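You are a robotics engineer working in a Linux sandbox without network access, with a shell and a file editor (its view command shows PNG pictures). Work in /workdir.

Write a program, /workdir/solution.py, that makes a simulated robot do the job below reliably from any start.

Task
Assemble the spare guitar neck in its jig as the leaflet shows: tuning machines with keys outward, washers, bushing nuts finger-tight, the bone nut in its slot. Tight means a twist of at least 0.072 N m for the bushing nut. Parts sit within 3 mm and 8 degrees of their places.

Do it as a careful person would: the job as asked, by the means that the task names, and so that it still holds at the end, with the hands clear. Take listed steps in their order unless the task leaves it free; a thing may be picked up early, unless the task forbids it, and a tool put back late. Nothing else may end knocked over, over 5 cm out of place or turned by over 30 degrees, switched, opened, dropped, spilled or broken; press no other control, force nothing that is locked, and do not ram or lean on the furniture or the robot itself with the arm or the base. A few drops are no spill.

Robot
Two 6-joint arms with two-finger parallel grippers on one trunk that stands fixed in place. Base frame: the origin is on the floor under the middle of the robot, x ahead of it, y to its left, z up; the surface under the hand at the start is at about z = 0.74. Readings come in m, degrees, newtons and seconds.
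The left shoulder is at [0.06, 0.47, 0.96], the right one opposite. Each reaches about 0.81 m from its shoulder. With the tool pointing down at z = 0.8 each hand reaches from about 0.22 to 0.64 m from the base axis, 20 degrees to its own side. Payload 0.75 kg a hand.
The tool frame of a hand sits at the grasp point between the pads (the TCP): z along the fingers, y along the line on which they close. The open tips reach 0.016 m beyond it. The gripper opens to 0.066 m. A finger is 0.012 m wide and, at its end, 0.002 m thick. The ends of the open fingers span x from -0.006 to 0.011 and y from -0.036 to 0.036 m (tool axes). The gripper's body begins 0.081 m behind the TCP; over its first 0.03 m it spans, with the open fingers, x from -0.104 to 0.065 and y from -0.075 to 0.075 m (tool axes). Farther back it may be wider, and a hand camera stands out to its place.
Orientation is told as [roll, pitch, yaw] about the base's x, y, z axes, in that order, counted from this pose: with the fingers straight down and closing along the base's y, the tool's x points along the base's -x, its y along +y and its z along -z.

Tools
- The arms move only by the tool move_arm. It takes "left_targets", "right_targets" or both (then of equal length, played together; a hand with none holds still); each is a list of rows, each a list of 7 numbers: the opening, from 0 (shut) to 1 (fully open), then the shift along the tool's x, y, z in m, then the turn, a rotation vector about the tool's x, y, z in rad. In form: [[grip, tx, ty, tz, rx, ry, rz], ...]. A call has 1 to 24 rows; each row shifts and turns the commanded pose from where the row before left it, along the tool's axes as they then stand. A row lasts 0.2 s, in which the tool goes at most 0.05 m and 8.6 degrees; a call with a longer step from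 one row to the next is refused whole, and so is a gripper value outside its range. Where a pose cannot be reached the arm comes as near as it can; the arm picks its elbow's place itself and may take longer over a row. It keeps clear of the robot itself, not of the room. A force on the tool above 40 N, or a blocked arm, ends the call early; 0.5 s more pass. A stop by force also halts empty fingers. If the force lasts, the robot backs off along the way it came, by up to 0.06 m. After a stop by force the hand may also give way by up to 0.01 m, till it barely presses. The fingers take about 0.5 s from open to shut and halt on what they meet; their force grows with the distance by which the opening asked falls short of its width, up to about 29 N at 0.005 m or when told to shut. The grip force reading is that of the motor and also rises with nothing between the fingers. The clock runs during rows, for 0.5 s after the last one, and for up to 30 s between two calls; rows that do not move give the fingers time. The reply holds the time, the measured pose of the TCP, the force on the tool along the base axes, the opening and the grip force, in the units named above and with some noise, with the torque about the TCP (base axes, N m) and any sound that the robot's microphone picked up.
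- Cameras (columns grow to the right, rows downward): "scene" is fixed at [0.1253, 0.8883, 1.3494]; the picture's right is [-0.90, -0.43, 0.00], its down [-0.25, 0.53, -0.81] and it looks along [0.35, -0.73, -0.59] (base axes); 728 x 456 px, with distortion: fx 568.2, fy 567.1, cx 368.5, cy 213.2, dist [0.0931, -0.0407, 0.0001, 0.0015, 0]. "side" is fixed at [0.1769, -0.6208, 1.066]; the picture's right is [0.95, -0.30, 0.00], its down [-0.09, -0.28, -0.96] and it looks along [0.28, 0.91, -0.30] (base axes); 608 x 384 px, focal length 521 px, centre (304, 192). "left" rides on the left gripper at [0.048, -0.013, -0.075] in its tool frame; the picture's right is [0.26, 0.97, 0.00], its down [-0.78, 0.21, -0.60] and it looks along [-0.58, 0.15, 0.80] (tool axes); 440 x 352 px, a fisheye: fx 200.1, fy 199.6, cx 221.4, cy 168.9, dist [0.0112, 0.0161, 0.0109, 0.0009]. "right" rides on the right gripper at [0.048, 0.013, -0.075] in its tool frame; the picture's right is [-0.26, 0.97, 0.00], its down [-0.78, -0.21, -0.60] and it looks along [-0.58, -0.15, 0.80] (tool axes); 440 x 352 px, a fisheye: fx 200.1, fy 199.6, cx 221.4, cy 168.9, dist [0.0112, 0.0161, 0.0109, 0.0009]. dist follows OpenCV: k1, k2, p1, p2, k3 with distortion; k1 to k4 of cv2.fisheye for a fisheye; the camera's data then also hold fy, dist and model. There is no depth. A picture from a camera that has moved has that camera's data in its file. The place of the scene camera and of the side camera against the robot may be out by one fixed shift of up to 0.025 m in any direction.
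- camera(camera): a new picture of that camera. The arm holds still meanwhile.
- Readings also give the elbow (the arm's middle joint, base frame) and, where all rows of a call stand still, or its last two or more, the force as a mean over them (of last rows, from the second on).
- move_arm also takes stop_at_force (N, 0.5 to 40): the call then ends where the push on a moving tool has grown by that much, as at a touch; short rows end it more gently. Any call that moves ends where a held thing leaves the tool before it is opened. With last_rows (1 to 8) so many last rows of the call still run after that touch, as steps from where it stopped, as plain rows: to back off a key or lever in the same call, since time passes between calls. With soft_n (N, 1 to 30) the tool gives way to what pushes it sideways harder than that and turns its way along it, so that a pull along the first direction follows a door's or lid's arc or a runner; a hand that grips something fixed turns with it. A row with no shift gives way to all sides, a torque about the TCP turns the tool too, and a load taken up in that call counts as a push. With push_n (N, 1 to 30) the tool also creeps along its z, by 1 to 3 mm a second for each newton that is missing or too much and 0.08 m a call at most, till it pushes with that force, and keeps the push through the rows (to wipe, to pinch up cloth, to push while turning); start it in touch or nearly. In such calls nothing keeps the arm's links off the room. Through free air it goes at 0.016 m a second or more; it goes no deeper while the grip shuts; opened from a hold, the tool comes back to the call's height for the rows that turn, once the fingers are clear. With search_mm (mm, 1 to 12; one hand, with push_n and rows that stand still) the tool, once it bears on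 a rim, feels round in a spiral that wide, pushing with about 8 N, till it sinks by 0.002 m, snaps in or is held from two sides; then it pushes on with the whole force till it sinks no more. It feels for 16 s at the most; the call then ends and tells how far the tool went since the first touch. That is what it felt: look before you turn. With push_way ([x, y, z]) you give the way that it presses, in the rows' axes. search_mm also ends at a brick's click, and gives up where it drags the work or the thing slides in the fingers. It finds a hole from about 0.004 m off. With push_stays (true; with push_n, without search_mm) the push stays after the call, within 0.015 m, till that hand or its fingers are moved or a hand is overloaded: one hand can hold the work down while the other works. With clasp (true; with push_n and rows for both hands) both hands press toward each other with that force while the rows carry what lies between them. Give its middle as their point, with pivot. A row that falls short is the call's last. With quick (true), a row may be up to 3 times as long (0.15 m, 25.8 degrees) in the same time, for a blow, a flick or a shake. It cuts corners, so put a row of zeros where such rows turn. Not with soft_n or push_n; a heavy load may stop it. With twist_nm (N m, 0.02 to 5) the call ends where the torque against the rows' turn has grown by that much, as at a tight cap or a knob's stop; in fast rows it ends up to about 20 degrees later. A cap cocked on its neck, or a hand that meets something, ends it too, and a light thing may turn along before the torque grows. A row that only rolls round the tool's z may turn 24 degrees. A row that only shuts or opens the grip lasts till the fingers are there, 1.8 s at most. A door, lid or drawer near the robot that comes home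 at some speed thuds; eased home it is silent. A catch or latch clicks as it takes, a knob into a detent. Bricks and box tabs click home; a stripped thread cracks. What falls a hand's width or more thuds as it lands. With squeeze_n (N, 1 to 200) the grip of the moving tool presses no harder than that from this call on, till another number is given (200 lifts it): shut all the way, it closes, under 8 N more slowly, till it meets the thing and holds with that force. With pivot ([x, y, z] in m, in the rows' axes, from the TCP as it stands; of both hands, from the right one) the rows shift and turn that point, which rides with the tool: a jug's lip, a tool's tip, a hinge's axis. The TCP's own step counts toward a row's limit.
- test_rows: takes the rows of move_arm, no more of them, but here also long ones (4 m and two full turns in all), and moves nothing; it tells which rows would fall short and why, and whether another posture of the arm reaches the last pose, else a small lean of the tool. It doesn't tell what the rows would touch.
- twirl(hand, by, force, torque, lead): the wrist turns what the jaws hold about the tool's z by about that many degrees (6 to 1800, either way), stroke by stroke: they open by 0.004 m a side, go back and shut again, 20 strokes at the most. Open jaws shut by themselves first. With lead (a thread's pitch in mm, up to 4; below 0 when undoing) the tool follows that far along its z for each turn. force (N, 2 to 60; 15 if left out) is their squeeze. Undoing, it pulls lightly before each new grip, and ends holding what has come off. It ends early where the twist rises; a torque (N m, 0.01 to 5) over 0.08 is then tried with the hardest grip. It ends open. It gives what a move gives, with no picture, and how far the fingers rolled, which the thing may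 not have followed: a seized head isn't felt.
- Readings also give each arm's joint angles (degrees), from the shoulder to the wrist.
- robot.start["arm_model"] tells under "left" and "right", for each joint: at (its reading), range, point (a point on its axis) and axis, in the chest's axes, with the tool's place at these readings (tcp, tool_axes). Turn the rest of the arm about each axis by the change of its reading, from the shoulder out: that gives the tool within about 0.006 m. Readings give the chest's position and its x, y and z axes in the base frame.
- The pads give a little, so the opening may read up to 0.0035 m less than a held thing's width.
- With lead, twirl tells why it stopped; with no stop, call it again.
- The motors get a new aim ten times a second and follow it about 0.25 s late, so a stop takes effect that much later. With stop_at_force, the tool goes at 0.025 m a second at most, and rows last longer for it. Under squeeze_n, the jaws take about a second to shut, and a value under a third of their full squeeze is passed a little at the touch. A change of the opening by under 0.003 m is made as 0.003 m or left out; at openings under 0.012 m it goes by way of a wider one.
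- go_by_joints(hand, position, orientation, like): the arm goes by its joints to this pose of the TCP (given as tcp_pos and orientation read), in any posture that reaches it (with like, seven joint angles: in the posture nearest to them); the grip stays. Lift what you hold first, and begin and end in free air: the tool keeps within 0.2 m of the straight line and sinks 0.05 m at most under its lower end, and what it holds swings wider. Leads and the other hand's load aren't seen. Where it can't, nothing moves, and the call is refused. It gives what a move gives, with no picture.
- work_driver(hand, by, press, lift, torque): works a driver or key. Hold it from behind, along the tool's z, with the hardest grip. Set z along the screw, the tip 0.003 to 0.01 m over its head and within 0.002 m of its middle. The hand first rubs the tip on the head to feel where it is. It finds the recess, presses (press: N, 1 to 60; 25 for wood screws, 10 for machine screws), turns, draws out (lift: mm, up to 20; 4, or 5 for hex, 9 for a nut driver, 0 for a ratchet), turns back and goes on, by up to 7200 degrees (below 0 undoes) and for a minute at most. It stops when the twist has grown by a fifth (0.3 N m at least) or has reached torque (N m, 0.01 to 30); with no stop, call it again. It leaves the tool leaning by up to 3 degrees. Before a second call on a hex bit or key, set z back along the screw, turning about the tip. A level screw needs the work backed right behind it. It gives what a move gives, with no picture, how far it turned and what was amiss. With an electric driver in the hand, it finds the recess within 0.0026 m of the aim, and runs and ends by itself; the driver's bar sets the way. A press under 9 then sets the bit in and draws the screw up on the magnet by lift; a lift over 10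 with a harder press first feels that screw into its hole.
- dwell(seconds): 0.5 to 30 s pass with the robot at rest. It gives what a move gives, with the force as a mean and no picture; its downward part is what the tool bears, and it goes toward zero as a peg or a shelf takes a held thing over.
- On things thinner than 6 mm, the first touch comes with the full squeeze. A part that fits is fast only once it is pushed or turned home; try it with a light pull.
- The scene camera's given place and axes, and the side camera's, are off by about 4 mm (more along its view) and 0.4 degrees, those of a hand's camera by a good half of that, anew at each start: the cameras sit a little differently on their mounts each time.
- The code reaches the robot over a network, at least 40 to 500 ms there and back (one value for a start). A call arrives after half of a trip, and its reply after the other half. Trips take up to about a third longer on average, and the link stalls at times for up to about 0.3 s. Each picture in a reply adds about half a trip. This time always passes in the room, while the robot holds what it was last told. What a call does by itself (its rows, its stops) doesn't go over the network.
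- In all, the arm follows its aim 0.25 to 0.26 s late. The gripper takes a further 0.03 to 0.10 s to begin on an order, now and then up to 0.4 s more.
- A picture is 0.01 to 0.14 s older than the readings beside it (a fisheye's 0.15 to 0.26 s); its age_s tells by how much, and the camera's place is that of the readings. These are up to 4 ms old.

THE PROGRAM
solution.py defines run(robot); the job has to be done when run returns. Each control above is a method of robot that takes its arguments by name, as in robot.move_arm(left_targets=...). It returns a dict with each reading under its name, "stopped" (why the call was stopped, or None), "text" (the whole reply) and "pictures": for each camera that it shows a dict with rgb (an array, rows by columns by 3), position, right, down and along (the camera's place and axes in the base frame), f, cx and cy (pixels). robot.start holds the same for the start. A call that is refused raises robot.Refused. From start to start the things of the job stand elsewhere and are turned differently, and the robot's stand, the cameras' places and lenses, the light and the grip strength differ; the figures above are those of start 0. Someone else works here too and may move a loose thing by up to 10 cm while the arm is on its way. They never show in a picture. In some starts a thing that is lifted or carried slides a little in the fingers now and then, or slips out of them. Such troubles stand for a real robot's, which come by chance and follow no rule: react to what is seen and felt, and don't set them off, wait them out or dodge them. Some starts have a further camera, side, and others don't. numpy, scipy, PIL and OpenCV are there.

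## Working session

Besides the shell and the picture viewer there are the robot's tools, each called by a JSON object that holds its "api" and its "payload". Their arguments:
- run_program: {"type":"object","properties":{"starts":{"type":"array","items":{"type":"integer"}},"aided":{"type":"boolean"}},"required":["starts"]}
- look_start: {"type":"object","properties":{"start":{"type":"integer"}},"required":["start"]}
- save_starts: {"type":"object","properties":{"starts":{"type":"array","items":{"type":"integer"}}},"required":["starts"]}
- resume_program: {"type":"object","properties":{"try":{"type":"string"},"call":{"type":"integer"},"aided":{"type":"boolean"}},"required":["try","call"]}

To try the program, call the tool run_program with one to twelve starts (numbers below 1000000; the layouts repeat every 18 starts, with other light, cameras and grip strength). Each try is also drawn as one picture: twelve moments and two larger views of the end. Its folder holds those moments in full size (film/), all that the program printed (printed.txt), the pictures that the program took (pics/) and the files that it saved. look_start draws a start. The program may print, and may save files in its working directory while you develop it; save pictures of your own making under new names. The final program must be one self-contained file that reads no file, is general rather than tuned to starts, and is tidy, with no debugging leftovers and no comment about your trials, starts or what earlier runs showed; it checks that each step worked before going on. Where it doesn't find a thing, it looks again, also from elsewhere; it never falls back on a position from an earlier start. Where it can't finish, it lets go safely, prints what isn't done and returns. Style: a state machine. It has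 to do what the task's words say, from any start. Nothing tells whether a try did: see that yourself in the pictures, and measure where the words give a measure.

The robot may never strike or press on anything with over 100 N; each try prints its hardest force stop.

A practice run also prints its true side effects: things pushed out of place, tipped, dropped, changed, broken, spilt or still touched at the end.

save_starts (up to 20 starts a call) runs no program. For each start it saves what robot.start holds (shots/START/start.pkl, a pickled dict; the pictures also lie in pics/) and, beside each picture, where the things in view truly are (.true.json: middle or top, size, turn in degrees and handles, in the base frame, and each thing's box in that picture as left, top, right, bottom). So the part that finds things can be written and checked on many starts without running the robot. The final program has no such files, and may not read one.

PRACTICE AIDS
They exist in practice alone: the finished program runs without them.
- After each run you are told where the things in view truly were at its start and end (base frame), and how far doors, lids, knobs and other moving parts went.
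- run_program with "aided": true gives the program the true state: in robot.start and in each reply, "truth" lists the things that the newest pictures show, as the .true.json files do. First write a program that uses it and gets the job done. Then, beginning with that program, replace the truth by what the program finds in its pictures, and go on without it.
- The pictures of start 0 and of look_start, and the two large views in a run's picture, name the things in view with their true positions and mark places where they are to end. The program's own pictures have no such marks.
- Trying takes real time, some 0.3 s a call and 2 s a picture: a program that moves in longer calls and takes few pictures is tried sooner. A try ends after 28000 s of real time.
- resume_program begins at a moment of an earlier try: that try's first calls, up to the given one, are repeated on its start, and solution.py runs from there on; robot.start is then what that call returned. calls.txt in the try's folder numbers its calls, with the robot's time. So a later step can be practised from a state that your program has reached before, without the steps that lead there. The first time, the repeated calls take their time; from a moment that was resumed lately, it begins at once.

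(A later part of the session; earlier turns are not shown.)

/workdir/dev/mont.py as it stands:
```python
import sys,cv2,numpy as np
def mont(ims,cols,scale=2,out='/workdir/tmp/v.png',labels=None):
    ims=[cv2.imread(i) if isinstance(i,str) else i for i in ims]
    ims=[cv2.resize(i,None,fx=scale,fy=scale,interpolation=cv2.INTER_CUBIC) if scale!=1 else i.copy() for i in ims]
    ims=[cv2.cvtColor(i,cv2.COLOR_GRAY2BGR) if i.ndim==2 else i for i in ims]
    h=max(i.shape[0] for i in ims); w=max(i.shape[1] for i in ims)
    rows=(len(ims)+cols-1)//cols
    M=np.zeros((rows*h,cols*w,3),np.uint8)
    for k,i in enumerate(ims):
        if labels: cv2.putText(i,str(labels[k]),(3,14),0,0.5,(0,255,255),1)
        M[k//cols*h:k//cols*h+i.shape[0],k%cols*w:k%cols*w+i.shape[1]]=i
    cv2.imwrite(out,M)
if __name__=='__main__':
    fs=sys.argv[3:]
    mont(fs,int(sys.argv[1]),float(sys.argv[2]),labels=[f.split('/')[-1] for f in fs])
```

```bash
cd /workdir && cat src/i_fasten.py src/j_bone.py src/k_survey.py
```

```text
# ---------------------------------------------------------------- washers and bushing nuts

POST_HEIGHT = 17.5
THREAD_START, NUT_HOME = -0.8, Washer.THICKNESS - Nut.STEM
FIRST_RESISTANCE = 0.09
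AIMS = [(-0.6, 0), (-0.6, 0), (-1.4, 0), (-0.6, 1), (-0.6, -1), (0.3, 0), (-1.8, 1), (-1.8, -1), (0.6, 1.2), (0.6, -1.2),
        (-2.8, 0), (1.6, 0), (-0.6, 2), (-0.6, -2)]
STROKE = np.linspace(30, -30, 9)


def leans_at_post(bench, arm, post):
    """The least and the most that a tool can lean while it puts something on a post."""
    leans = [lean for lean in range(0, 46, 2) if all(
        arm.reaches(bench.on_headstock(post, height, arm.bearing(post)) @ shift(6) @ corner_grip(0, 1, lean))
        for height in (0, POST_HEIGHT + 18))]
    return (min(leans), max(leans)) if leans else (180, 180)


def post_rating(bench, posts, most_tilt):
    """Rates a grasp of a ring by how far the ring would have to tilt, and the tool to lean, at a post."""
    leans = {(arm, post): leans_at_post(bench, arm, post) for arm in bench.arms for post in posts}

    def rate(post, arm, grasp):
        lean = np.clip(lean_of(grasp), *leans[arm, post])
        return 6 - 6 * ((lean - lean_of(grasp)) / most_tilt) ** 2 - lean / 20

    return rate


def over_post(bench, arm, post):
    """Bring a held ring down till a post's top stands in it, aiming round about if it lands on that top."""
    top = bench.on_headstock(post, POST_HEIGHT, arm.bearing(post))
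    least, most = leans_at_post(bench, arm, post)

    def tool(x, y, z):
        lean = np.clip(lean_of(inverse(arm.held)), least - 2 * isinstance(arm.load, Nut), most + 4)
        return top @ shift(x, y, z) @ pointing(0, lean) @ shift(*-arm.held[:3, 3])

    arm.travel(arm.standoff(tool(0, 0, -6), point=arm.held[:3, 3]))
    for x, y in AIMS:
        check_hand(bench, arm)
        entered = tool(x, y, -6)
        if arm.stretch(entered) > LONGEST_REACH + 4:
            break
        arm.approach(entered, arm.held[:3, 3])
        hover = inverse(top) @ arm.load_pose
        arm.glide(entered, free=False)
        debug('over', (x, y), hover[:3, 3], (inverse(top) @ arm.load_pose)[:3, 3])
        if (inverse(top) @ arm.load_pose)[2, 3] < -3.5:
            return
        arm.glide(arm.standoff(entered, point=arm.held[:3, 3]))
    raise Trouble(f'a {arm.load.NAME} does not go over its post')


def check_washer(bench, pictures, washer, post):
    """Look whether a washer lies round its post."""
    washer.pose = bench.on_headstock(post)
    if sight(pictures, washer, (1, 1, 0.5, 0, 0, 0)) and norm((washer.pose - bench.on_headstock(post))[:3, 3]) < 3:
        washer.post, washer.done = post, True
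    return washer.done


def fit_washer(bench, posts):
    """Put a washer on one of the posts."""
    arm, post = fetch(bench, Washer, posts, post_rating(bench, posts, 32))
    washer = arm.load
    over_post(bench, arm, post)
    lowest = np.r_[carry(arm.load_pose, washer.corners), carry(arm.pose, TIP_CORNERS)][:, 2].min()
    arm.sink(shift(*bench.on_headstock(post)[:3, 3] - [*arm.load_pose[:2, 3], lowest]) @ arm.pose)
    release(arm)
    if not (check_washer(bench, [bench.look(arm)], washer, post)
            or check_washer(bench, look_over(bench, [bench.on_headstock(post)[:3, 3]], distance=150), washer, post)):
        bench.lose(washer)
        raise Trouble('a washer has missed its post')


def start_nut(bench, posts):
    """Set a nut on one of the posts and start its thread."""
    arm, post = fetch(bench, Nut, posts, post_rating(bench, posts, 1))
    over_post(bench, arm, post)
    foot = upright(*arm.load_pose[:2, 3], bench.on_headstock(post)[2, 3], heading(arm.load_pose))
    nut = arm.load
    nut.pose, nut.post = bench.on_headstock(post, THREAD_START, heading(foot)), post

    def tool(height, yaw=0.0):
        return foot @ upright(0, 0, height, yaw) @ inverse(arm.held)

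    arm.sink(tool(-3))
    debug('sunk', (inverse(foot) @ arm.load_pose)[:3, 3])
    swing = [yaw for yaw in STROKE if arm.reaches(shift(z=3) @ tool(0, yaw))]
    for attempt in range(4):
        arm.work([tool(-5 - 2 * attempt, yaw) for yaw in [yaw for yaw in swing[::-1] if yaw > 0 or attempt] + swing[1:]], pace=40)
        debug('swing', len(swing), round((inverse(foot) @ arm.load_pose)[2, 3], 1))
        if (inverse(foot) @ arm.load_pose)[2, 3] < THREAD_START + 1.2:
            break
    arm.stay()
    nut.pose = bench.on_headstock(post, THREAD_START, heading(arm.load_pose))
    release(arm)


def nut_height(bench, arm, nut):
    """Look how far above the headstock the end of a nut's stem stands."""
    post = nut.post
    expected = bench.on_headstock(post, (THREAD_START + NUT_HOME) / 2, heading(nut.pose))
    nut.pose, score = fit_outline([bench.look(arm)], Nut.ON_POST, expected, (0.3, 0.3, 2, 0, 0, 20))
    height = (inverse(bench.on_headstock(post)) @ nut.pose)[2, 3]
    debug('height', height, round(wrap(heading(nut.pose) - heading(arm.pose), 60)), round(100 * score))
    return height


def twist_nut(arm, poses, flats, stepwise):
    """Grip a nut and turn it along the poses, stepwise once it resists.

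    Returns the poses passed and whether the nut has forced the shut fingers apart. That takes their whole strength,
    about 0.1 N m, and so tells that it is tight.
    """
    done = 0
    if stepwise:
        arm.set_opening(0)
    else:
        try:
            arm.work(poses[1:], 0, pace=40, lead=1, twist_nm=FIRST_RESISTANCE)
            return poses, False
        except Stopped:
            done = np.argmin([abs(wrap(heading(arm.pose) - heading(pose))) for pose in poses])
    while done + 1 < len(poses):
        done += 1
        arm.work([poses[done]], pace=40)
        if flats + 0.4 < arm.opening < flats + 2:
            return poses[:done + 1], True
    return poses, False


def tighten_nut(bench, nut):
    """Run a nut down by sixths of a turn, with the leaning hand swinging about its axis, till it is tight."""
    def stroke(arm, lean):
        return [bench.on_headstock(nut.post, Washer.THICKNESS + 1.2, arm.bearing(nut.post) + yaw) @ corner_grip(0, 1.2, lean)
                for yaw in STROKE]

    leans = {arm: arm.least_lean(lambda lean: [shift(z=14) @ pose for pose in stroke(arm, lean)]) for arm in bench.arms}
    arm = min(bench.arms, key=leans.get)
    poses = stroke(arm, leans[arm])
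    bench.take(arm).travel(arm.standoff(shift(z=1.5) @ poses[0]), nut.OPENING + 4)
    heights = [nut_height(bench, arm, nut)]
    debug('tighten', nut.post, arm.side, leans[arm])
    arm.land(shift(z=1.5) @ poses[0], 2.0)
    bias, widths, forced = np.zeros(3), [nut.WIDTH], 0
    for count in range(1, 73):
        passed, tight = twist_nut(arm, [shift(*-bias) @ pose for pose in poses], np.median(widths),
                                  forced or heights[-1] < NUT_HOME + 0.3 and count > 34)
        forced = forced + 1 if tight else 0
        widths.append(arm.opening)
        arm.work(passed[::-1], nut.OPENING, pace=40, lead=1)
        miss = carry(arm.pose, TIP) - carry(poses[0], TIP)
        bias = np.clip(bias + 0.4 * miss, -3, 3)
        debug('stroke', count, widths[-1], len(passed), forced, miss)
        if count % 6 == 0 or forced == 2:
            arm.anchor(arm.command)
            heights.append(nut_height(bench, arm, nut))
            if forced == 2 or len(heights) > 3 and heights[-1] > max(heights[-4] - 0.7, NUT_HOME + 2):
                break
    arm.slide(shift(z=30) @ arm.pose)
    if forced < 2 or heights[-1] > NUT_HOME + 2:
        raise Trouble('a bushing nut does not run down its thread')
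    nut.done = True


# ---------------------------------------------------------------- the bone nut

LIP = LIP_TOP - SLOT_FLOOR


def slot_pose(bench):
    return bench.neck.pose @ shift(0, np.mean(SLOT), SLOT_FLOOR)


def seat_bone(bench, arm):
    """Set the bone nut on the slot's lip, slide it against the fretboard's end and work it down there."""
    def tool(x, y, z, yaw=0.0):
        return slot_pose(bench) @ upright(x, y, z, yaw) @ inverse(arm.held)

    def offset():
        return (inverse(slot_pose(bench)) @ arm.load_pose)[:3, 3]

    back = -3.5
    arm.travel(arm.standoff(tool(0, back, LIP)))
    for attempt in range(5):
        check_hand(bench, arm)
        arm.land(tool(0, back, LIP), 1.0, press=1.5)
        debug('bone landed', offset())
        if offset()[2] > LIP + 1.4:
            back -= 1.2
        else:
            arm.work([tool(0, 4 + attempt, LIP - 2)], pace=1.5)
            debug('bone pushed', offset())
            arm.work([tool(0, 3, -3, yaw * (1 + attempt / 2)) for yaw in (0, 1.2, -1.2, 0.8, -0.8, 0)] + [tool(0, 0, -5)], pace=3)
            debug('bone down', offset())
            if offset()[2] < LIP - 1.5 and abs(offset()[1]) < 3.2:
                break
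        arm.slide(arm.standoff(tool(0, back, LIP)))
    else:
        raise Trouble('the bone nut does not go into its slot')
    aim = np.array([0.0, offset()[1], -3.0])
    for _ in range(6):
        if abs(offset()[0]) < 0.6:
            break
        aim[0] -= np.clip(offset()[0], -1.5, 1.5)
        arm.work([tool(*aim)], pace=1.0)
        debug('bone centred', offset())
    arm.stay()
    arm.load.pose = slot_pose(bench) @ shift(offset()[0])
    release(arm)


def fit_bone(bench):
    model = Bone(np.eye(4))
    arm, _ = fetch(bench, Bone, [None], lambda _, arm, grasp: bench.merit(
        arm, model, grasp, [slot_pose(bench) @ shift(0, y, z) for y, z in ((-5, LIP), (5, 0))]))
    bone = arm.load
    seat_bone(bench, arm)
    pictures = [bench.look(arm)] + look_over(bench, [slot_pose(bench)[:3, 3]], 50, 130)
    if not sight(pictures, bone, (1, 1, 1, 3, 1, 1)):
        bench.lose(bone)
        raise Trouble('the bone nut has missed its slot')
    off = inverse(slot_pose(bench)) @ bone.pose
    debug('bone', off[:3, 3], tilt_of(off), heading(off))
    if norm(off[:3, 3]) > 2.2 or tilt_of(off) > 7:
        raise Trouble('the bone nut is not down in its slot')
    bone.done = True


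# ---------------------------------------------------------------- getting to know the bench

TABLE = (-400, 400, -400, 800)
ALL_ROUND = np.arange(-180, 180, 4)


def lattice(xs, ys):
    """Points on the table in rows that go back and forth."""
    return [np.array([x, y, 0.0]) for index, y in enumerate(ys) for x in xs[::1 if index % 2 else -1]]


def locate_jig(bench):
    """Make the jig, as the fixed camera sees it, the origin of the world. The hands draw back if they hide it."""
    for arm in bench.arms:
        arm.anchor(arm.command)
    bench.take(None)
    for _ in range(3):
        picture = Picture(bench.robot.camera(camera='scene')['pictures']['scene'])
        picture.pose = bench.calibration.base @ picture.pose
        score, pose = search_body([picture], bench.jig, 0.0, (100, 900, -500, 700), ALL_ROUND)
        debug('jig', round(100 * score), pose[:2, 3], heading(pose))
        if score > 0.25:
            bench.located.append(bench.jig)
            return bench.calibration.set_origin(pose)
    raise Trouble('the jig is not in sight')


def orient(bench, arm):
    """Find the jig's plate in an arm's camera, and so where that arm stands; then look at it from other sides."""
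    calibration, points = bench.calibration, np.array([(x, y, 15.0) for x in (-40, 40) for y in (-60, 150)])
    before = copy.deepcopy((calibration.errors, calibration.covariance))
    for distance, yaw in ((270, 0), (320, arm.bearing((0, 0))), (230, -arm.bearing((0, 0)) / 3)):
        calibration.errors, calibration.covariance = copy.deepcopy(before)
        if bench.take(arm).watch((-10, 20, 0), distance, yaw, 20.0):
            narrow = arm.picture()
            arm.set_opening(FULL_OPENING)
            picture = arm.picture()
            score, pose = search_body([picture], bench.jig, 0.0, (-200, 200, -250, 750), np.arange(-12, 13, 4))
            calibration.absorb_points(picture, points, picture.project(carry(pose, points)), 4.0)
            fitting, due = calibration.absorb_edges(picture, [bench.jig]).get(bench.jig, (0, 1))
            debug('orient', arm.side, round(100 * score), pose[:2, 3], heading(pose), fitting, due)
            if fitting > max(40, 0.55 * due):
                break
    else:
        raise Trouble(f'the {arm.side} hand does not find the jig')
    pictures = [narrow, picture]
    for yaw in (1, 1.9):
        if arm.watch((-20, -10 * SIDES[arm.side], 0), 190, yaw * arm.bearing((0, 0))):
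            pictures.append(bench.look(arm))
    if not calibration.absorb_fingers(arm.side, pictures):
        raise Trouble(f'the {arm.side} camera does not show its fingers')
    bench.oriented.append(arm)
    debug('fingers', calibration.errors[arm.side][18:21])


def look_over(bench, points, yaw=0.0, distance=200.0):
    """Pictures of these points, each from the arm that is nearer."""
    pictures = []
    for arm in sorted(bench.arms, key=lambda arm: norm(arm.pose[:2, 3])):
        for point in points:
            if bench.nearer_arm(point) is arm and arm.vantage(point, distance, yaw) is not None:
                bench.take(arm).watch(point, distance, yaw)
                pictures.append(bench.look(arm))
    return pictures


def locate_body(bench, pictures, body, levels, yaws, spread):
    """Find a body that lies at one of these levels."""
    score, pose = max((search_body(pictures, body, level, TABLE, yaws, bench.located * (len(levels) == 1))
                       for level in levels), key=lambda entry: entry[0])
    debug('body', round(100 * score), pose[:3, 3], heading(pose))
    if score < 0.45:
        raise Trouble(f'the {"neck" if body is bench.neck else "parts board"} is not in sight')
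    body.pose = pose
    bench.calibration.loosen(body, spread)
    bench.located.append(body)


def locate_bodies(bench, pictures):
    """Find the neck, at first on its rest, and the parts board; they then sharpen the pictures' poses."""
    flat = (4, 4, 0.01, 0.01, 0.01, 0.7)
    if bench.neck not in bench.located and bench.rest in bench.located:
        locate_body(bench, pictures, bench.neck, range(0, 61, 15), ALL_ROUND, (4, 4, 8, 2, 4, 1))
    if bench.neck not in bench.located:
        locate_body(bench, pictures, bench.neck, [REST_TOP], ALL_ROUND, flat)
    if bench.board not in bench.located:
        locate_body(bench, pictures, bench.board, [0.0], ALL_ROUND / 2, flat)
    for picture in pictures:
        if bench.rest not in bench.located:
            bench.rest.pose = shift(z=-REST_TOP) @ bench.neck.pose
        bench.calibration.absorb_edges(picture, bench.bodies)
    bench.located = list(bench.bodies)
    debug('bodies', bench.neck.pose[:3, 3], heading(bench.neck.pose), bench.board.pose[:3, 3], heading(bench.board.pose))


def locate_table(bench, pictures):
    """Outline the part of the table that the pictures show."""
    grid = table_grid(TABLE, 2.0)
    pale = cv2.morphologyEx(np.uint8(likeness_map(pictures, grid, 'table') > 0.85), cv2.MORPH_OPEN, np.ones((9, 9)))
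    if pale.sum() < 5000:
        raise Trouble('the table is not in sight')
    bench.table = Prism(cv2.convexHull(grid[pale > 0][:, :2].astype(np.float32))[:, 0], -1, 0)
    debug('table', bench.table.outline.min(0), bench.table.outline.max(0))


def survey(bench, count):
    """Look over the whole table, each time from other places, for whatever is not yet located."""
    swerve = np.array([np.sin(2.4 * count), np.sin(1.7 * count), 0])
    points = [point + (25, 55, 0) * swerve for point in lattice((-160, -55, 55), range(-200, 561, 126))]
    pictures = look_over(bench, points, 35 * swerve[0])
    if bench.table is None:
        locate_table(bench, pictures)
    if len(bench.located) < len(bench.bodies):
        locate_bodies(bench, pictures)
    find_parts(bench, pictures, count > 0)


def search_near(bench, part):
    """Look for a lost part where it was last, then round about."""
    centre, pictures = part.centre * [1, 1, 0], []
    for radius, count in ((25, 2), (95, 6)):
        if bench.missing(type(part)) > 0:
            before = len(bench.known(type(part)))
            pictures += look_over(bench, centre + np.c_[circle(radius, count), np.zeros(count)])
            find_parts(bench, pictures, True)
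            if len(bench.known(type(part))) > before:
                break
```

```bash
cd /workdir && cat src/l_finder.py src/m_job.py; cat dev/logs.py
```

```text
# ---------------------------------------------------------------- finding the small parts

WORK_AREA = (-300, 170, -270, 660)


def views_of(bench, pictures, point, count=3):
    """The pictures that show a place best, with nothing in the way."""
    around = point + np.c_[circle(7, 4), np.zeros(4)]
    views = []
    for picture in pictures:
        quality, rays = picture.view_of(around).min(), around - picture.eye
        if quality > 0.02 and (trace(bench.located, picture.eye, rays / norm(rays)[:, None])[2] > norm(rays) - 6).all():
            views.append((quality, picture))
    views.sort(key=lambda view: -view[0])
    return [picture for quality, picture in views[:count] if quality > 0.15 * views[0][0]]


def cluttered_tiles(bench, pictures, area):
    """Groups of places at which the pictures agree that something small lies on the table or on the kit."""
    grid = table_grid(area, 1.5)
    grid[..., 2] = surface(grid, bench.supports())
    sums, weights = 0.0, 1e-6
    for picture in pictures:
        weight = cv2.erode(picture.view_of(grid + 8 * Z), np.ones((7, 7)))
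        clutter = cv2.remap(picture.clutter(), picture.project(grid + 8 * Z).astype(np.float32), None, cv2.INTER_LINEAR)
        sums, weights = sums + weight * np.log(clutter + 0.01), weights + weight
    cluttered = (weights > 0.03) & (np.exp(sums / weights) > 0.037) & (bench.inside_table(grid) > 3)
    for row, column in itertools.product(*(range(0, size, 10) for size in cluttered.shape)):
        tile = np.s_[row:row + 10, column:column + 10]
        if cluttered[tile].sum() > 5:
            yield grid[tile][cluttered[tile]]


def shaded_right(views, part):
    swatch = part.swatch()
    shades = np.concatenate([view.balance(view.read(view.project(swatch)))[view.shows(view.project(swatch))]
                             for view in views if len(swatch)] + [np.zeros((0, 3))])
    return len(shades) == 0 or part.SHADES[0] < (shades - COLOURS['table']).mean() < part.SHADES[1]


def recognise(bench, views, kind, places, fallen):
    """For each posture of a kind, the part that suits the views best at or near one of these places."""
    places = places[np.argsort(norm(places - places.mean(0)))]
    on_board = bool(surface(places[0], [bench.board]))
    for posture, yaws in kind.POSTURES + kind.ON_BOARD * on_board + kind.FALLEN * fallen:
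        best = (-1.0, None)
        for yaw in yaws:
            poses = np.tile(turn(Z, yaw) @ posture, (len(places), 1, 1))
            poses[:, :3, 3] += places
            scores = outline_scores(views[:2] if len(yaws) > 20 else views, kind.OUTLINE, poses)
            best = max(best, (scores.max(), poses[scores.argmax()]), key=lambda entry: entry[0])
        if best[0] > 0.55 * kind.SURE:
            part = kind(best[1])
            spread = (0.8, 0.8, 0, 0, 0, (len(yaws) > 1) * yaws.step / 2)
            part.pose, part.score = fit_outline(views, kind.OUTLINE, part.pose, spread, part.level_axes(), 5, 60)
            if shaded_right(views, part):
                yield part


def is_new(bench, part):
    """Whether a part has its place to itself, and close looks haven't found that place empty twice."""
    def beside(others):
        return sum(norm(other.centre[:2] - part.centre[:2]) < 8 for other in others)

    return (beside(bench.parts) == 0 and beside(other for other in bench.phantoms if other.NAME == part.NAME) < 2
            and clearance(carry(part.pose, part.OUTLINE.points), 0, bench.parts + bench.bodies) > -0.8)


def find_parts(bench, pictures, fallen):
    """Add the missing parts that the pictures show to the bench; the large ones first, then the plainest."""
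    kinds, found = [kind for kind in KINDS if bench.missing(kind)], []
    for places in cluttered_tiles(bench, pictures, WORK_AREA):
        views = views_of(bench, pictures, places.mean(0) + 8 * Z)
        if views:
            found += [part for kind in kinds for part in recognise(bench, views, kind, places, fallen)]
    for part in sorted(found, key=lambda part: (not isinstance(part, Machine), -part.score)):
        if part.score > part.SURE and bench.missing(type(part)) and is_new(bench, part):
            bench.parts.append(part)
            debug('found', part.NAME, part.pose[:3, 3], round(tilt_of(part.pose)), round(100 * part.score))


# ---------------------------------------------------------------- the state machine

class Job:
    """The leaflet's steps as states. Each does one piece of work, checks it and returns the state that follows.

    A trouble leads through recover and search back to the first state; the states whose work stands pass on at once.
    """

    PATIENCE = 10

    def __init__(self, robot):
        self.bench, self.state = Bench(robot), self.orient
        self.surveys, self.troubles, self.fewest_left = 0, 0, np.inf

    def run(self):
        while self.state is not None:
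            try:
                self.state = self.state()
            except (Trouble, self.bench.robot.Refused) as trouble:
                self.state = self.react(trouble)
            if len(self.left_to_do()) < self.fewest_left:
                self.troubles, self.fewest_left = 0, len(self.left_to_do())
            self.bench.whim = min(self.troubles, 4) / 10
            milestone(self)
        for item in self.left_to_do():
            print('Not done:', item)

    def react(self, trouble):
        print(f'{self.state.__name__}: {trouble}')
        debug('TROUBLE', self.state.__name__, repr(trouble))
        self.troubles += 1
        if self.troubles > self.PATIENCE:
            return self.finish if self.troubles < self.PATIENCE + 4 else None
        return self.survey if isinstance(trouble, Missing) else self.recover

    def left_to_do(self):
        bench = self.bench

        def each(kind, words):
            return [f'a {kind.NAME} {words}'] * (kind.COUNT - sum(part.done for part in bench.known(kind)))

        return (each(Machine, 'is not in its pocket') + ['the neck is not in the jig'] * (not bench.neck_seated)
                + each(Washer, 'is not on its post') + each(Nut, 'is not tight') + each(Bone, 'is not in its slot'))

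    def orient(self):
        bench = self.bench
        if bench.jig not in bench.located:
            locate_jig(bench)
        for arm in bench.arms[::-1]:
            if arm not in bench.oriented:
                orient(bench, arm)
        return self.machines if len(bench.located) == len(bench.bodies) else self.survey

    def survey(self):
        self.surveys += 1
        survey(self.bench, self.surveys - 1)
        return self.machines

    def machines(self):
        bench = self.bench
        part = None if bench.neck_seated else bench.hemmed_in()
        if part is not None:
            rearrange(bench, part)
        elif bench.open_posts(Machine):
            fit_machine(bench, bench.open_posts(Machine)[0])
        else:
            return self.neck
        return self.machines

    def neck(self):
        if not self.bench.neck_seated:
            fit_neck(self.bench)
        return self.washers

    def washers(self):
        posts = self.bench.open_posts(Washer)
        if not posts:
            return self.nuts
        fit_washer(self.bench, posts)
        return self.washers

    def nuts(self):
        started = [nut for nut in self.bench.known(Nut) if nut.post is not None and not nut.done]
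        if started:
            tighten_nut(self.bench, started[0])
        elif self.bench.open_posts(Nut):
            start_nut(self.bench, self.bench.open_posts(Nut))
        else:
            return self.bone
        return self.nuts

    def bone(self):
        if self.left_to_do():
            fit_bone(self.bench)
        return self.finish

    def recover(self):
        free_hands(self.bench)
        return self.search

    def search(self):
        while self.bench.lost:
            search_near(self.bench, self.bench.lost.pop())
        return self.orient

    def finish(self):
        free_hands(self.bench)
        self.bench.take(None)
        return None


def free_hands(bench):
    """Let go of whatever the hands hold, without dropping it, and draw them up."""
    for arm in bench.arms:
        arm.send(arm.still(2))
        if arm.load is bench.neck:
            lay_neck(bench)
        elif arm.load is not None:
            set_aside(bench, arm)
        elif arm.aloft(arm.pose)[2, 3] > arm.pose[2, 3] + 1:
            arm.stay()
            arm.set_opening(max(arm.grip * FULL_OPENING, min(arm.opening + 10, FULL_OPENING) * (arm.grip == 0)))
            arm.slide(arm.aloft(arm.pose))


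def run(robot):
    Job(robot).run()
import pickle,sys,numpy as np,cv2
sys.path.insert(0,'/workdir/dev')
from sol import *
from mont import mont
np.set_printoptions(precision=2,suppress=True,linewidth=200)
def load(run): return pickle.load(open(f'/workdir/runs/{run}/log.pkl','rb'))
def pics(log,tag=None):
    out=[]
    for e in log:
        if e['kind']=='camera' and 'pose' in e and (tag is None or e['tag'].startswith(tag)):
            p=Picture(e['data']); p.pose=e['pose']; p.clear=np.unpackbits(e['clear'])[:p.clear.size].reshape(p.clear.shape)>0
            p.e=e; p.tag=e['tag']; p.side=e['side']; out.append(p)
    return out
def bgr(p): return np.ascontiguousarray(p.image[...,::-1].astype(np.uint8))
def crop(p,point,half=40,scale=6,marks=(),color=(0,0,255)):
    c=p.project(np.array(point,float)); M=np.array([[scale,0,scale*(half-c[0])],[0,scale,scale*(half-c[1])]])
    im=cv2.warpAffine(bgr(p),M,(int(2*half*scale),)*2,flags=cv2.INTER_CUBIC)
    for poly in marks:
        q=(p.project(np.array(poly,float))-c+half)*scale
        cv2.polylines(im,[np.rint(q*16).astype(np.int32)],False,color,1,cv2.LINE_AA,4)
    return im
def ortho(p,x0,x1,y0,y1,z,res=0.5):
    g=np.stack(np.meshgrid(np.arange(x0,x1,res),np.arange(y0,y1,res),[z],indexing='ij'),-1)[:,:,0]
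    return np.clip(p.read(p.project(g))[...,::-1],0,255).astype(np.uint8).copy()
def true_world(log):
    """function that takes a truth entry to its pose in the world"""
    t=[t for t in log[0]['reply']['truth'] if t['name']=='guitar neck'][0]
    o=np.array(t['centre'])*1000-[115.9,240.25,35]; o[2]=740
    return lambda t: upright(*(np.array(t['centre'])*1000-o),t['yaw'])
def patch(p,T,x0,x1,y0,y1,z,res=0.2):
    g=np.stack(np.meshgrid(np.arange(x0,x1,res),np.arange(y0,y1,res),[z],indexing='ij'),-1)[:,:,0]
    return np.clip(p.read(p.project(carry(T,g)))[...,::-1],0,255).astype(np.uint8).copy()
import sol as _sol
def state(path):
    class U(pickle.Unpickler):
        def persistent_load(s,p): return None
    return U(open('/workdir/runs/'+path,'rb')).load()[0]
def overlay(p,outline,pose,half=50,scale=4,centre=(0,0,0)):
    pts,ways,w=outline.seen_from(carry(inverse(pose),p.eye))
    return crop(p,carry(pose,centre),half,scale,[carry(pose,[a-.5*b,a+.5*b]) for a,b in zip(pts,ways)])
```

{"api": "run_program", "payload": {"starts": [0,11,23,13], "aided": true}}

```text
start 0: the program ran to its end; ended at 3655 s after 1629 calls; force stops 0; side effects: none; picture: runs/051_start0/film.png
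truly, at the start (base frame, m): guitar neck middle [0.633, 0.215, 0.775], turned -90.0 degrees; tuning machine middle [0.39, 0.483, 0.76], turned 97.0 degrees; washer middle [0.383, 0.117, 0.749], turned -96.0 degrees; tuning machine middle [0.358, 0.346, 0.76], turned -98.0 degrees; washer middle [0.375, 0.076, 0.749], turned -71.0 degrees; tuning machine middle [0.436, 0.217, 0.76], turned 27.0 degrees; washer middle [0.403, 0.043, 0.757], turned -90.0 degrees; tuning machine middle [0.403, 0.398, 0.76], turned -80.0 degrees; washer middle [0.403, 0.007, 0.757], turned -90.0 degrees; tuning machine middle [0.433, 0.559, 0.76], turned -110.0 degrees; washer middle [0.363, -0.029, 0.749], turned -91.0 degrees; tuning machine middle [0.347, 0.27, 0.76], turned -62.0 degrees; washer middle [0.403, -0.065, 0.757], turned -90.0 degrees; bone nut middle [0.383, -0.103, 0.76], turned -90.0 degrees; bushing nut middle [0.364, 0.44, 0.746], turned 124.0 degrees; bushing nut middle [0.604, 0.255, 0.746], turned -33.0 degrees
truly, at the end (base frame, m): guitar neck middle [0.517, 0.215, 0.783], turned -90.0 degrees; tuning machine middle [0.554, -0.065, 0.781], turned -91.0 degrees; washer middle [0.54, 0.015, 0.786], turned -120.0 degrees; tuning machine middle [0.48, -0.065, 0.78], turned 89.0 degrees; washer middle [0.494, 0.015, 0.786], turned -93.0 degrees; tuning machine middle [0.554, 0.015, 0.781], turned -91.0 degrees; washer middle [0.541, -0.025, 0.786], turned -94.0 degrees; tuning machine middle [0.48, 0.015, 0.78], turned 89.0 degrees; washer middle [0.54, -0.065, 0.786], turned -93.0 degrees; tuning machine middle [0.554, -0.025, 0.78], turned -90.0 degrees; washer middle [0.494, -0.065, 0.786], turned -100.0 degrees; tuning machine middle [0.48, -0.025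, 0.78], turned 89.0 degrees; washer middle [0.494, -0.025, 0.786], turned -79.0 degrees; bone nut middle [0.383, -0.103, 0.76], turned -90.0 degrees; bushing nut middle [0.494, -0.025, 0.785], turned 83.0 degrees; bushing nut middle [0.494, 0.015, 0.785], turned -94.0 degrees
neck: the neck is not down in the jig
neck: the neck is not down in the jig
nuts: the fingers have missed a bushing nut
nuts: a bushing nut is not where it was
nuts: the fingers have missed a bushing nut
nuts: the fingers have missed a bushing nut
nuts: a bushing nut is not where it was
nuts: the fingers have missed a bushing nut
nuts: the fingers have missed a bushing nut
nuts: the fingers have missed a bushing nut
nuts: the fingers have missed a bushing nut
nuts: the fingers have missed a bushing nut
nuts: the fingers have missed a bushing nut
Not done: a bushing nut is not tight
Not done: a bone nut is not in its slot

start 11: the program ran to its end; ended at 1438 s after 772 calls; force stops 0; side effects: none; picture: runs/051_start11/film.png
truly, at the start (base frame, m): guitar neck middle [0.633, 0.215, 0.775], turned -90.0 degrees; tuning machine middle [0.408, 0.401, 0.76], turned 125.0 degrees; washer middle [0.374, 0.122, 0.749], turned -97.0 degrees; tuning machine middle [0.406, 0.533, 0.76], turned -68.0 degrees; washer middle [0.403, 0.079, 0.757], turned -90.0 degrees; tuning machine middle [0.453, 0.106, 0.76], turned -131.0 degrees; washer middle [0.374, 0.045, 0.749], turned -98.0 degrees; tuning machine middle [0.448, 0.315, 0.76], turned -88.0 degrees; washer middle [0.403, 0.007, 0.757], turned -90.0 degrees; tuning machine middle [0.342, 0.329, 0.76], turned 19.0 degrees; washer middle [0.38, -0.025, 0.749], turned -95.0 degrees; tuning machine middle [0.35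, 0.212, 0.76], turned 92.0 degrees; washer middle [0.417, -0.065, 0.749], turned -86.0 degrees; bone nut middle [0.383, -0.103, 0.76], turned -90.0 degrees; bushing nut middle [0.59, 0.294, 0.746], turned -108.0 degrees; bushing nut middle [0.327, 0.172, 0.746], turned 99.0 degrees
truly, at the end (base frame, m): guitar neck middle [0.516, 0.215, 0.783], turned -90.0 degrees; tuning machine middle [0.554, -0.065, 0.78], turned -91.0 degrees; washer middle [0.374, 0.122, 0.749], turned -97.0 degrees; tuning machine middle [0.554, -0.025, 0.78], turned -90.0 degrees; washer middle [0.54, -0.026, 0.786], turned -103.0 degrees; tuning machine middle [0.48, -0.065, 0.78], turned 89.0 degrees; washer middle [0.539, -0.066, 0.786], turned 87.0 degrees; tuning machine middle [0.48, -0.025, 0.78], turned 90.0 degrees; washer middle [0.541, 0.014, 0.786], turned -85.0 degrees; tuning machine middle [0.48, 0.015, 0.78], turned 90.0 degrees; washer middle [0.493, -0.066, 0.786], turned -76.0 degrees; tuning machine middle [0.554, 0.015, 0.78], turned -90.0 degrees; washer middle [0.494, -0.026, 0.786], turned -16.0 degrees; bone nut middle [0.383, -0.103, 0.76], turned -90.0 degrees; bushing nut middle [0.59, 0.294, 0.746], turned -108.0 degrees; bushing nut middle [0.327, 0.172, 0.746], turned 99.0 degrees
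neck: the neck is not down in the jig
washers: a washer is not where it was
washers: the fingers have missed a washer
washers: a washer is not where it was
washers: a washer is not where it was
washers: a washer is not where it was
washers: a washer is not where it was
washers: a washer is not where it was
washers: no loose washer is in sight
washers: a washer is not where it was
washers: the fingers have missed a washer
washers: the fingers have missed a washer
washers: a washer is not where it was
washers: no washer can be reached
washers: no washer can be reached
washers: no washer can be reached
washers: no washer can be reached
Not done: a washer is not on its post
Not done: a bushing nut is not tight
Not done: a bushing nut is not tight
Not done: a bushing nut is not tight
Not done: a bushing nut is not tight
Not done: a bushing nut is not tight
Not done: a bushing nut is not tight
Not done: a bone nut is not in its slot

start 23: the program ran to its end; ended at 510 s after 351 calls; force stops 0; side effects: none; picture: runs/051_start23/film.png
truly, at the start (base frame, m): guitar neck middle [0.533, 0.115, 0.775], turned -90.0 degrees; tuning machine middle [0.33, 0.478, 0.76], turned -96.0 degrees; washer middle [0.284, 0.026, 0.749], turned -83.0 degrees; tuning machine middle [0.256, 0.248, 0.76], turned 80.0 degrees; washer middle [0.279, -0.012, 0.749], turned -98.0 degrees; tuning machine middle [0.352, 0.238, 0.76], turned 43.0 degrees; washer middle [0.316, -0.043, 0.749], turned -92.0 degrees; tuning machine middle [0.244, 0.38, 0.76], turned 63.0 degrees; washer middle [0.282, -0.087, 0.749], turned -103.0 degrees; tuning machine middle [0.239, 0.116, 0.76], turned -135.0 degrees; washer middle [0.286, -0.124, 0.749], turned -84.0 degrees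; tuning machine middle [0.323, 0.099, 0.76], turned -112.0 degrees; washer middle [0.273, -0.162, 0.749], turned -88.0 degrees; bone nut middle [0.283, -0.203, 0.76], turned -90.0 degrees; bushing nut middle [0.469, 0.01, 0.746], turned 115.0 degrees; bushing nut middle [0.269, -0.229, 0.754], turned -174.0 degrees
truly, at the end (base frame, m): guitar neck middle [0.533, 0.115, 0.775], turned -90.0 degrees; tuning machine middle [0.33, 0.478, 0.76], turned -96.0 degrees; washer middle [0.284, 0.026, 0.749], turned -83.0 degrees; tuning machine middle [0.256, 0.248, 0.76], turned 80.0 degrees; washer middle [0.279, -0.012, 0.749], turned -98.0 degrees; tuning machine middle [0.352, 0.238, 0.76], turned 43.0 degrees; washer middle [0.316, -0.043, 0.749], turned -92.0 degrees; tuning machine middle [0.244, 0.38, 0.76], turned 63.0 degrees; washer middle [0.282, -0.087, 0.749], turned -103.0 degrees; tuning machine middle [0.473, -0.082, 0.769], turned -89.0 degrees; washer middle [0.286, -0.124, 0.749], turned -84.0 degrees; tuning machine middle [0.311, 0.151, 0.76], turned -107.0 degrees; washer middle [0.273, -0.162, 0.749], turned -88.0 degrees; bone nut middle [0.283, -0.203, 0.76], turned -90.0 degrees; bushing nut middle [0.352, 0.013, 0.746], turned 66.0 degrees; bushing nut middle [0.269, -0.229, 0.754], turned -174.0 degrees
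machines: a tuning machine is not in its pocket
machines: a bushing nut is not where it was
machines: the fingers have missed a bushing nut
machines: the fingers have missed a bushing nut
machines: the fingers have missed a bushing nut
machines: the fingers have missed a bushing nut
machines: the fingers have missed a bushing nut
machines: the fingers have missed a bushing nut
machines: the fingers have missed a bushing nut
machines: the fingers have missed a bushing nut
machines: the fingers have missed a bushing nut
Not done: a tuning machine is not in its pocket
Not done: a tuning machine is not in its pocket
Not done: a tuning machine is not in its pocket
Not done: a tuning machine is not in its pocket
Not done: a tuning machine is not in its pocket
Not done: a tuning machine is not in its pocket
Not done: the neck is not in the jig
Not done: a washer is not on its post
Not done: a washer is not on its post
Not done: a washer is not on its post
Not done: a washer is not on its post
Not done: a washer is not on its post
Not done: a washer is not on its post
Not done: a bushing nut is not tight
Not done: a bushing nut is not tight
Not done: a bushing nut is not tight
Not done: a bushing nut is not tight
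Not done: a bushing nut is not tight
Not done: a bushing nut is not tight
Not done: a bone nut is not in its slot

start 13: the program did not end by itself; ended at 1051 s after 522 calls; force stops 0; side effects: none; picture: runs/051_start13/film.png
truly, at the start (base frame, m): guitar neck middle [0.583, 0.115, 0.775], turned -90.0 degrees; tuning machine middle [0.34, 0.323, 0.76], turned 84.0 degrees; washer middle [0.364, 0.018, 0.753], turned -84.0 degrees; tuning machine middle [0.319, 0.394, 0.76], turned -53.0 degrees; washer middle [0.353, -0.021, 0.757], turned -90.0 degrees; tuning machine middle [0.293, 0.243, 0.76], turned -87.0 degrees; washer middle [0.326, -0.056, 0.749], turned -107.0 degrees; tuning machine middle [0.406, 0.277, 0.76], turned 163.0 degrees; washer middle [0.353, -0.093, 0.757], turned -90.0 degrees; tuning machine middle [0.314, 0.139, 0.76], turned 100.0 degrees; washer middle [0.353, -0.129, 0.757], turned -90.0 degrees; tuning machine middle [0.401, -0.141, 0.76], turned 131.0 degrees; washer middle [0.327, -0.167, 0.749], turned -91.0 degrees; bone nut middle [0.333, -0.203, 0.76], turned -90.0 degrees; bushing nut middle [0.535, 0.158, 0.746], turned 179.0 degrees; bushing nut middle [0.395, 0.044, 0.746], turned -138.0 degrees
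truly, at the end (base frame, m): guitar neck middle [0.583, 0.115, 0.775], turned -90.0 degrees; tuning machine middle [0.504, -0.125, 0.781], turned -90.0 degrees; washer middle [0.382, -0.026, 0.741], turned -135.0 degrees; tuning machine middle [0.505, -0.084, 0.784], turned -89.0 degrees; washer middle [0.353, -0.021, 0.757], turned -90.0 degrees; tuning machine middle [0.429, -0.085, 0.78], turned 90.0 degrees; washer middle [0.326, -0.056, 0.749], turned -107.0 degrees; tuning machine middle [0.504, -0.165, 0.78], turned -90.0 degrees; washer middle [0.353, -0.093, 0.757], turned -90.0 degrees; tuning machine middle [0.411, 0.037, 0.753], turned 0.0 degrees; washer middle [0.353, -0.129, 0.757], turned -90.0 degrees; tuning machine middle [0.386, 0.013, 0.763], turned 26.0 degrees; washer middle [0.327, -0.167, 0.749], turned -91.0 degrees; bone nut middle [0.333, -0.203, 0.76], turned -90.0 degrees; bushing nut middle [0.535, 0.158, 0.746], turned 179.0 degrees; bushing nut middle [0.407, 0.039, 0.746], turned -139.0 degrees
machines: the fingers have lost a tuning machine
machines: stopped in row 8 (left hand): the held thing left the tool; the commanded pose is now the measured one
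machines: a tuning machine is not where it was
machines: no loose tuning machine is in sight
machines: no loose tuning machine is in sight
machines: no loose tuning machine is in sight
```

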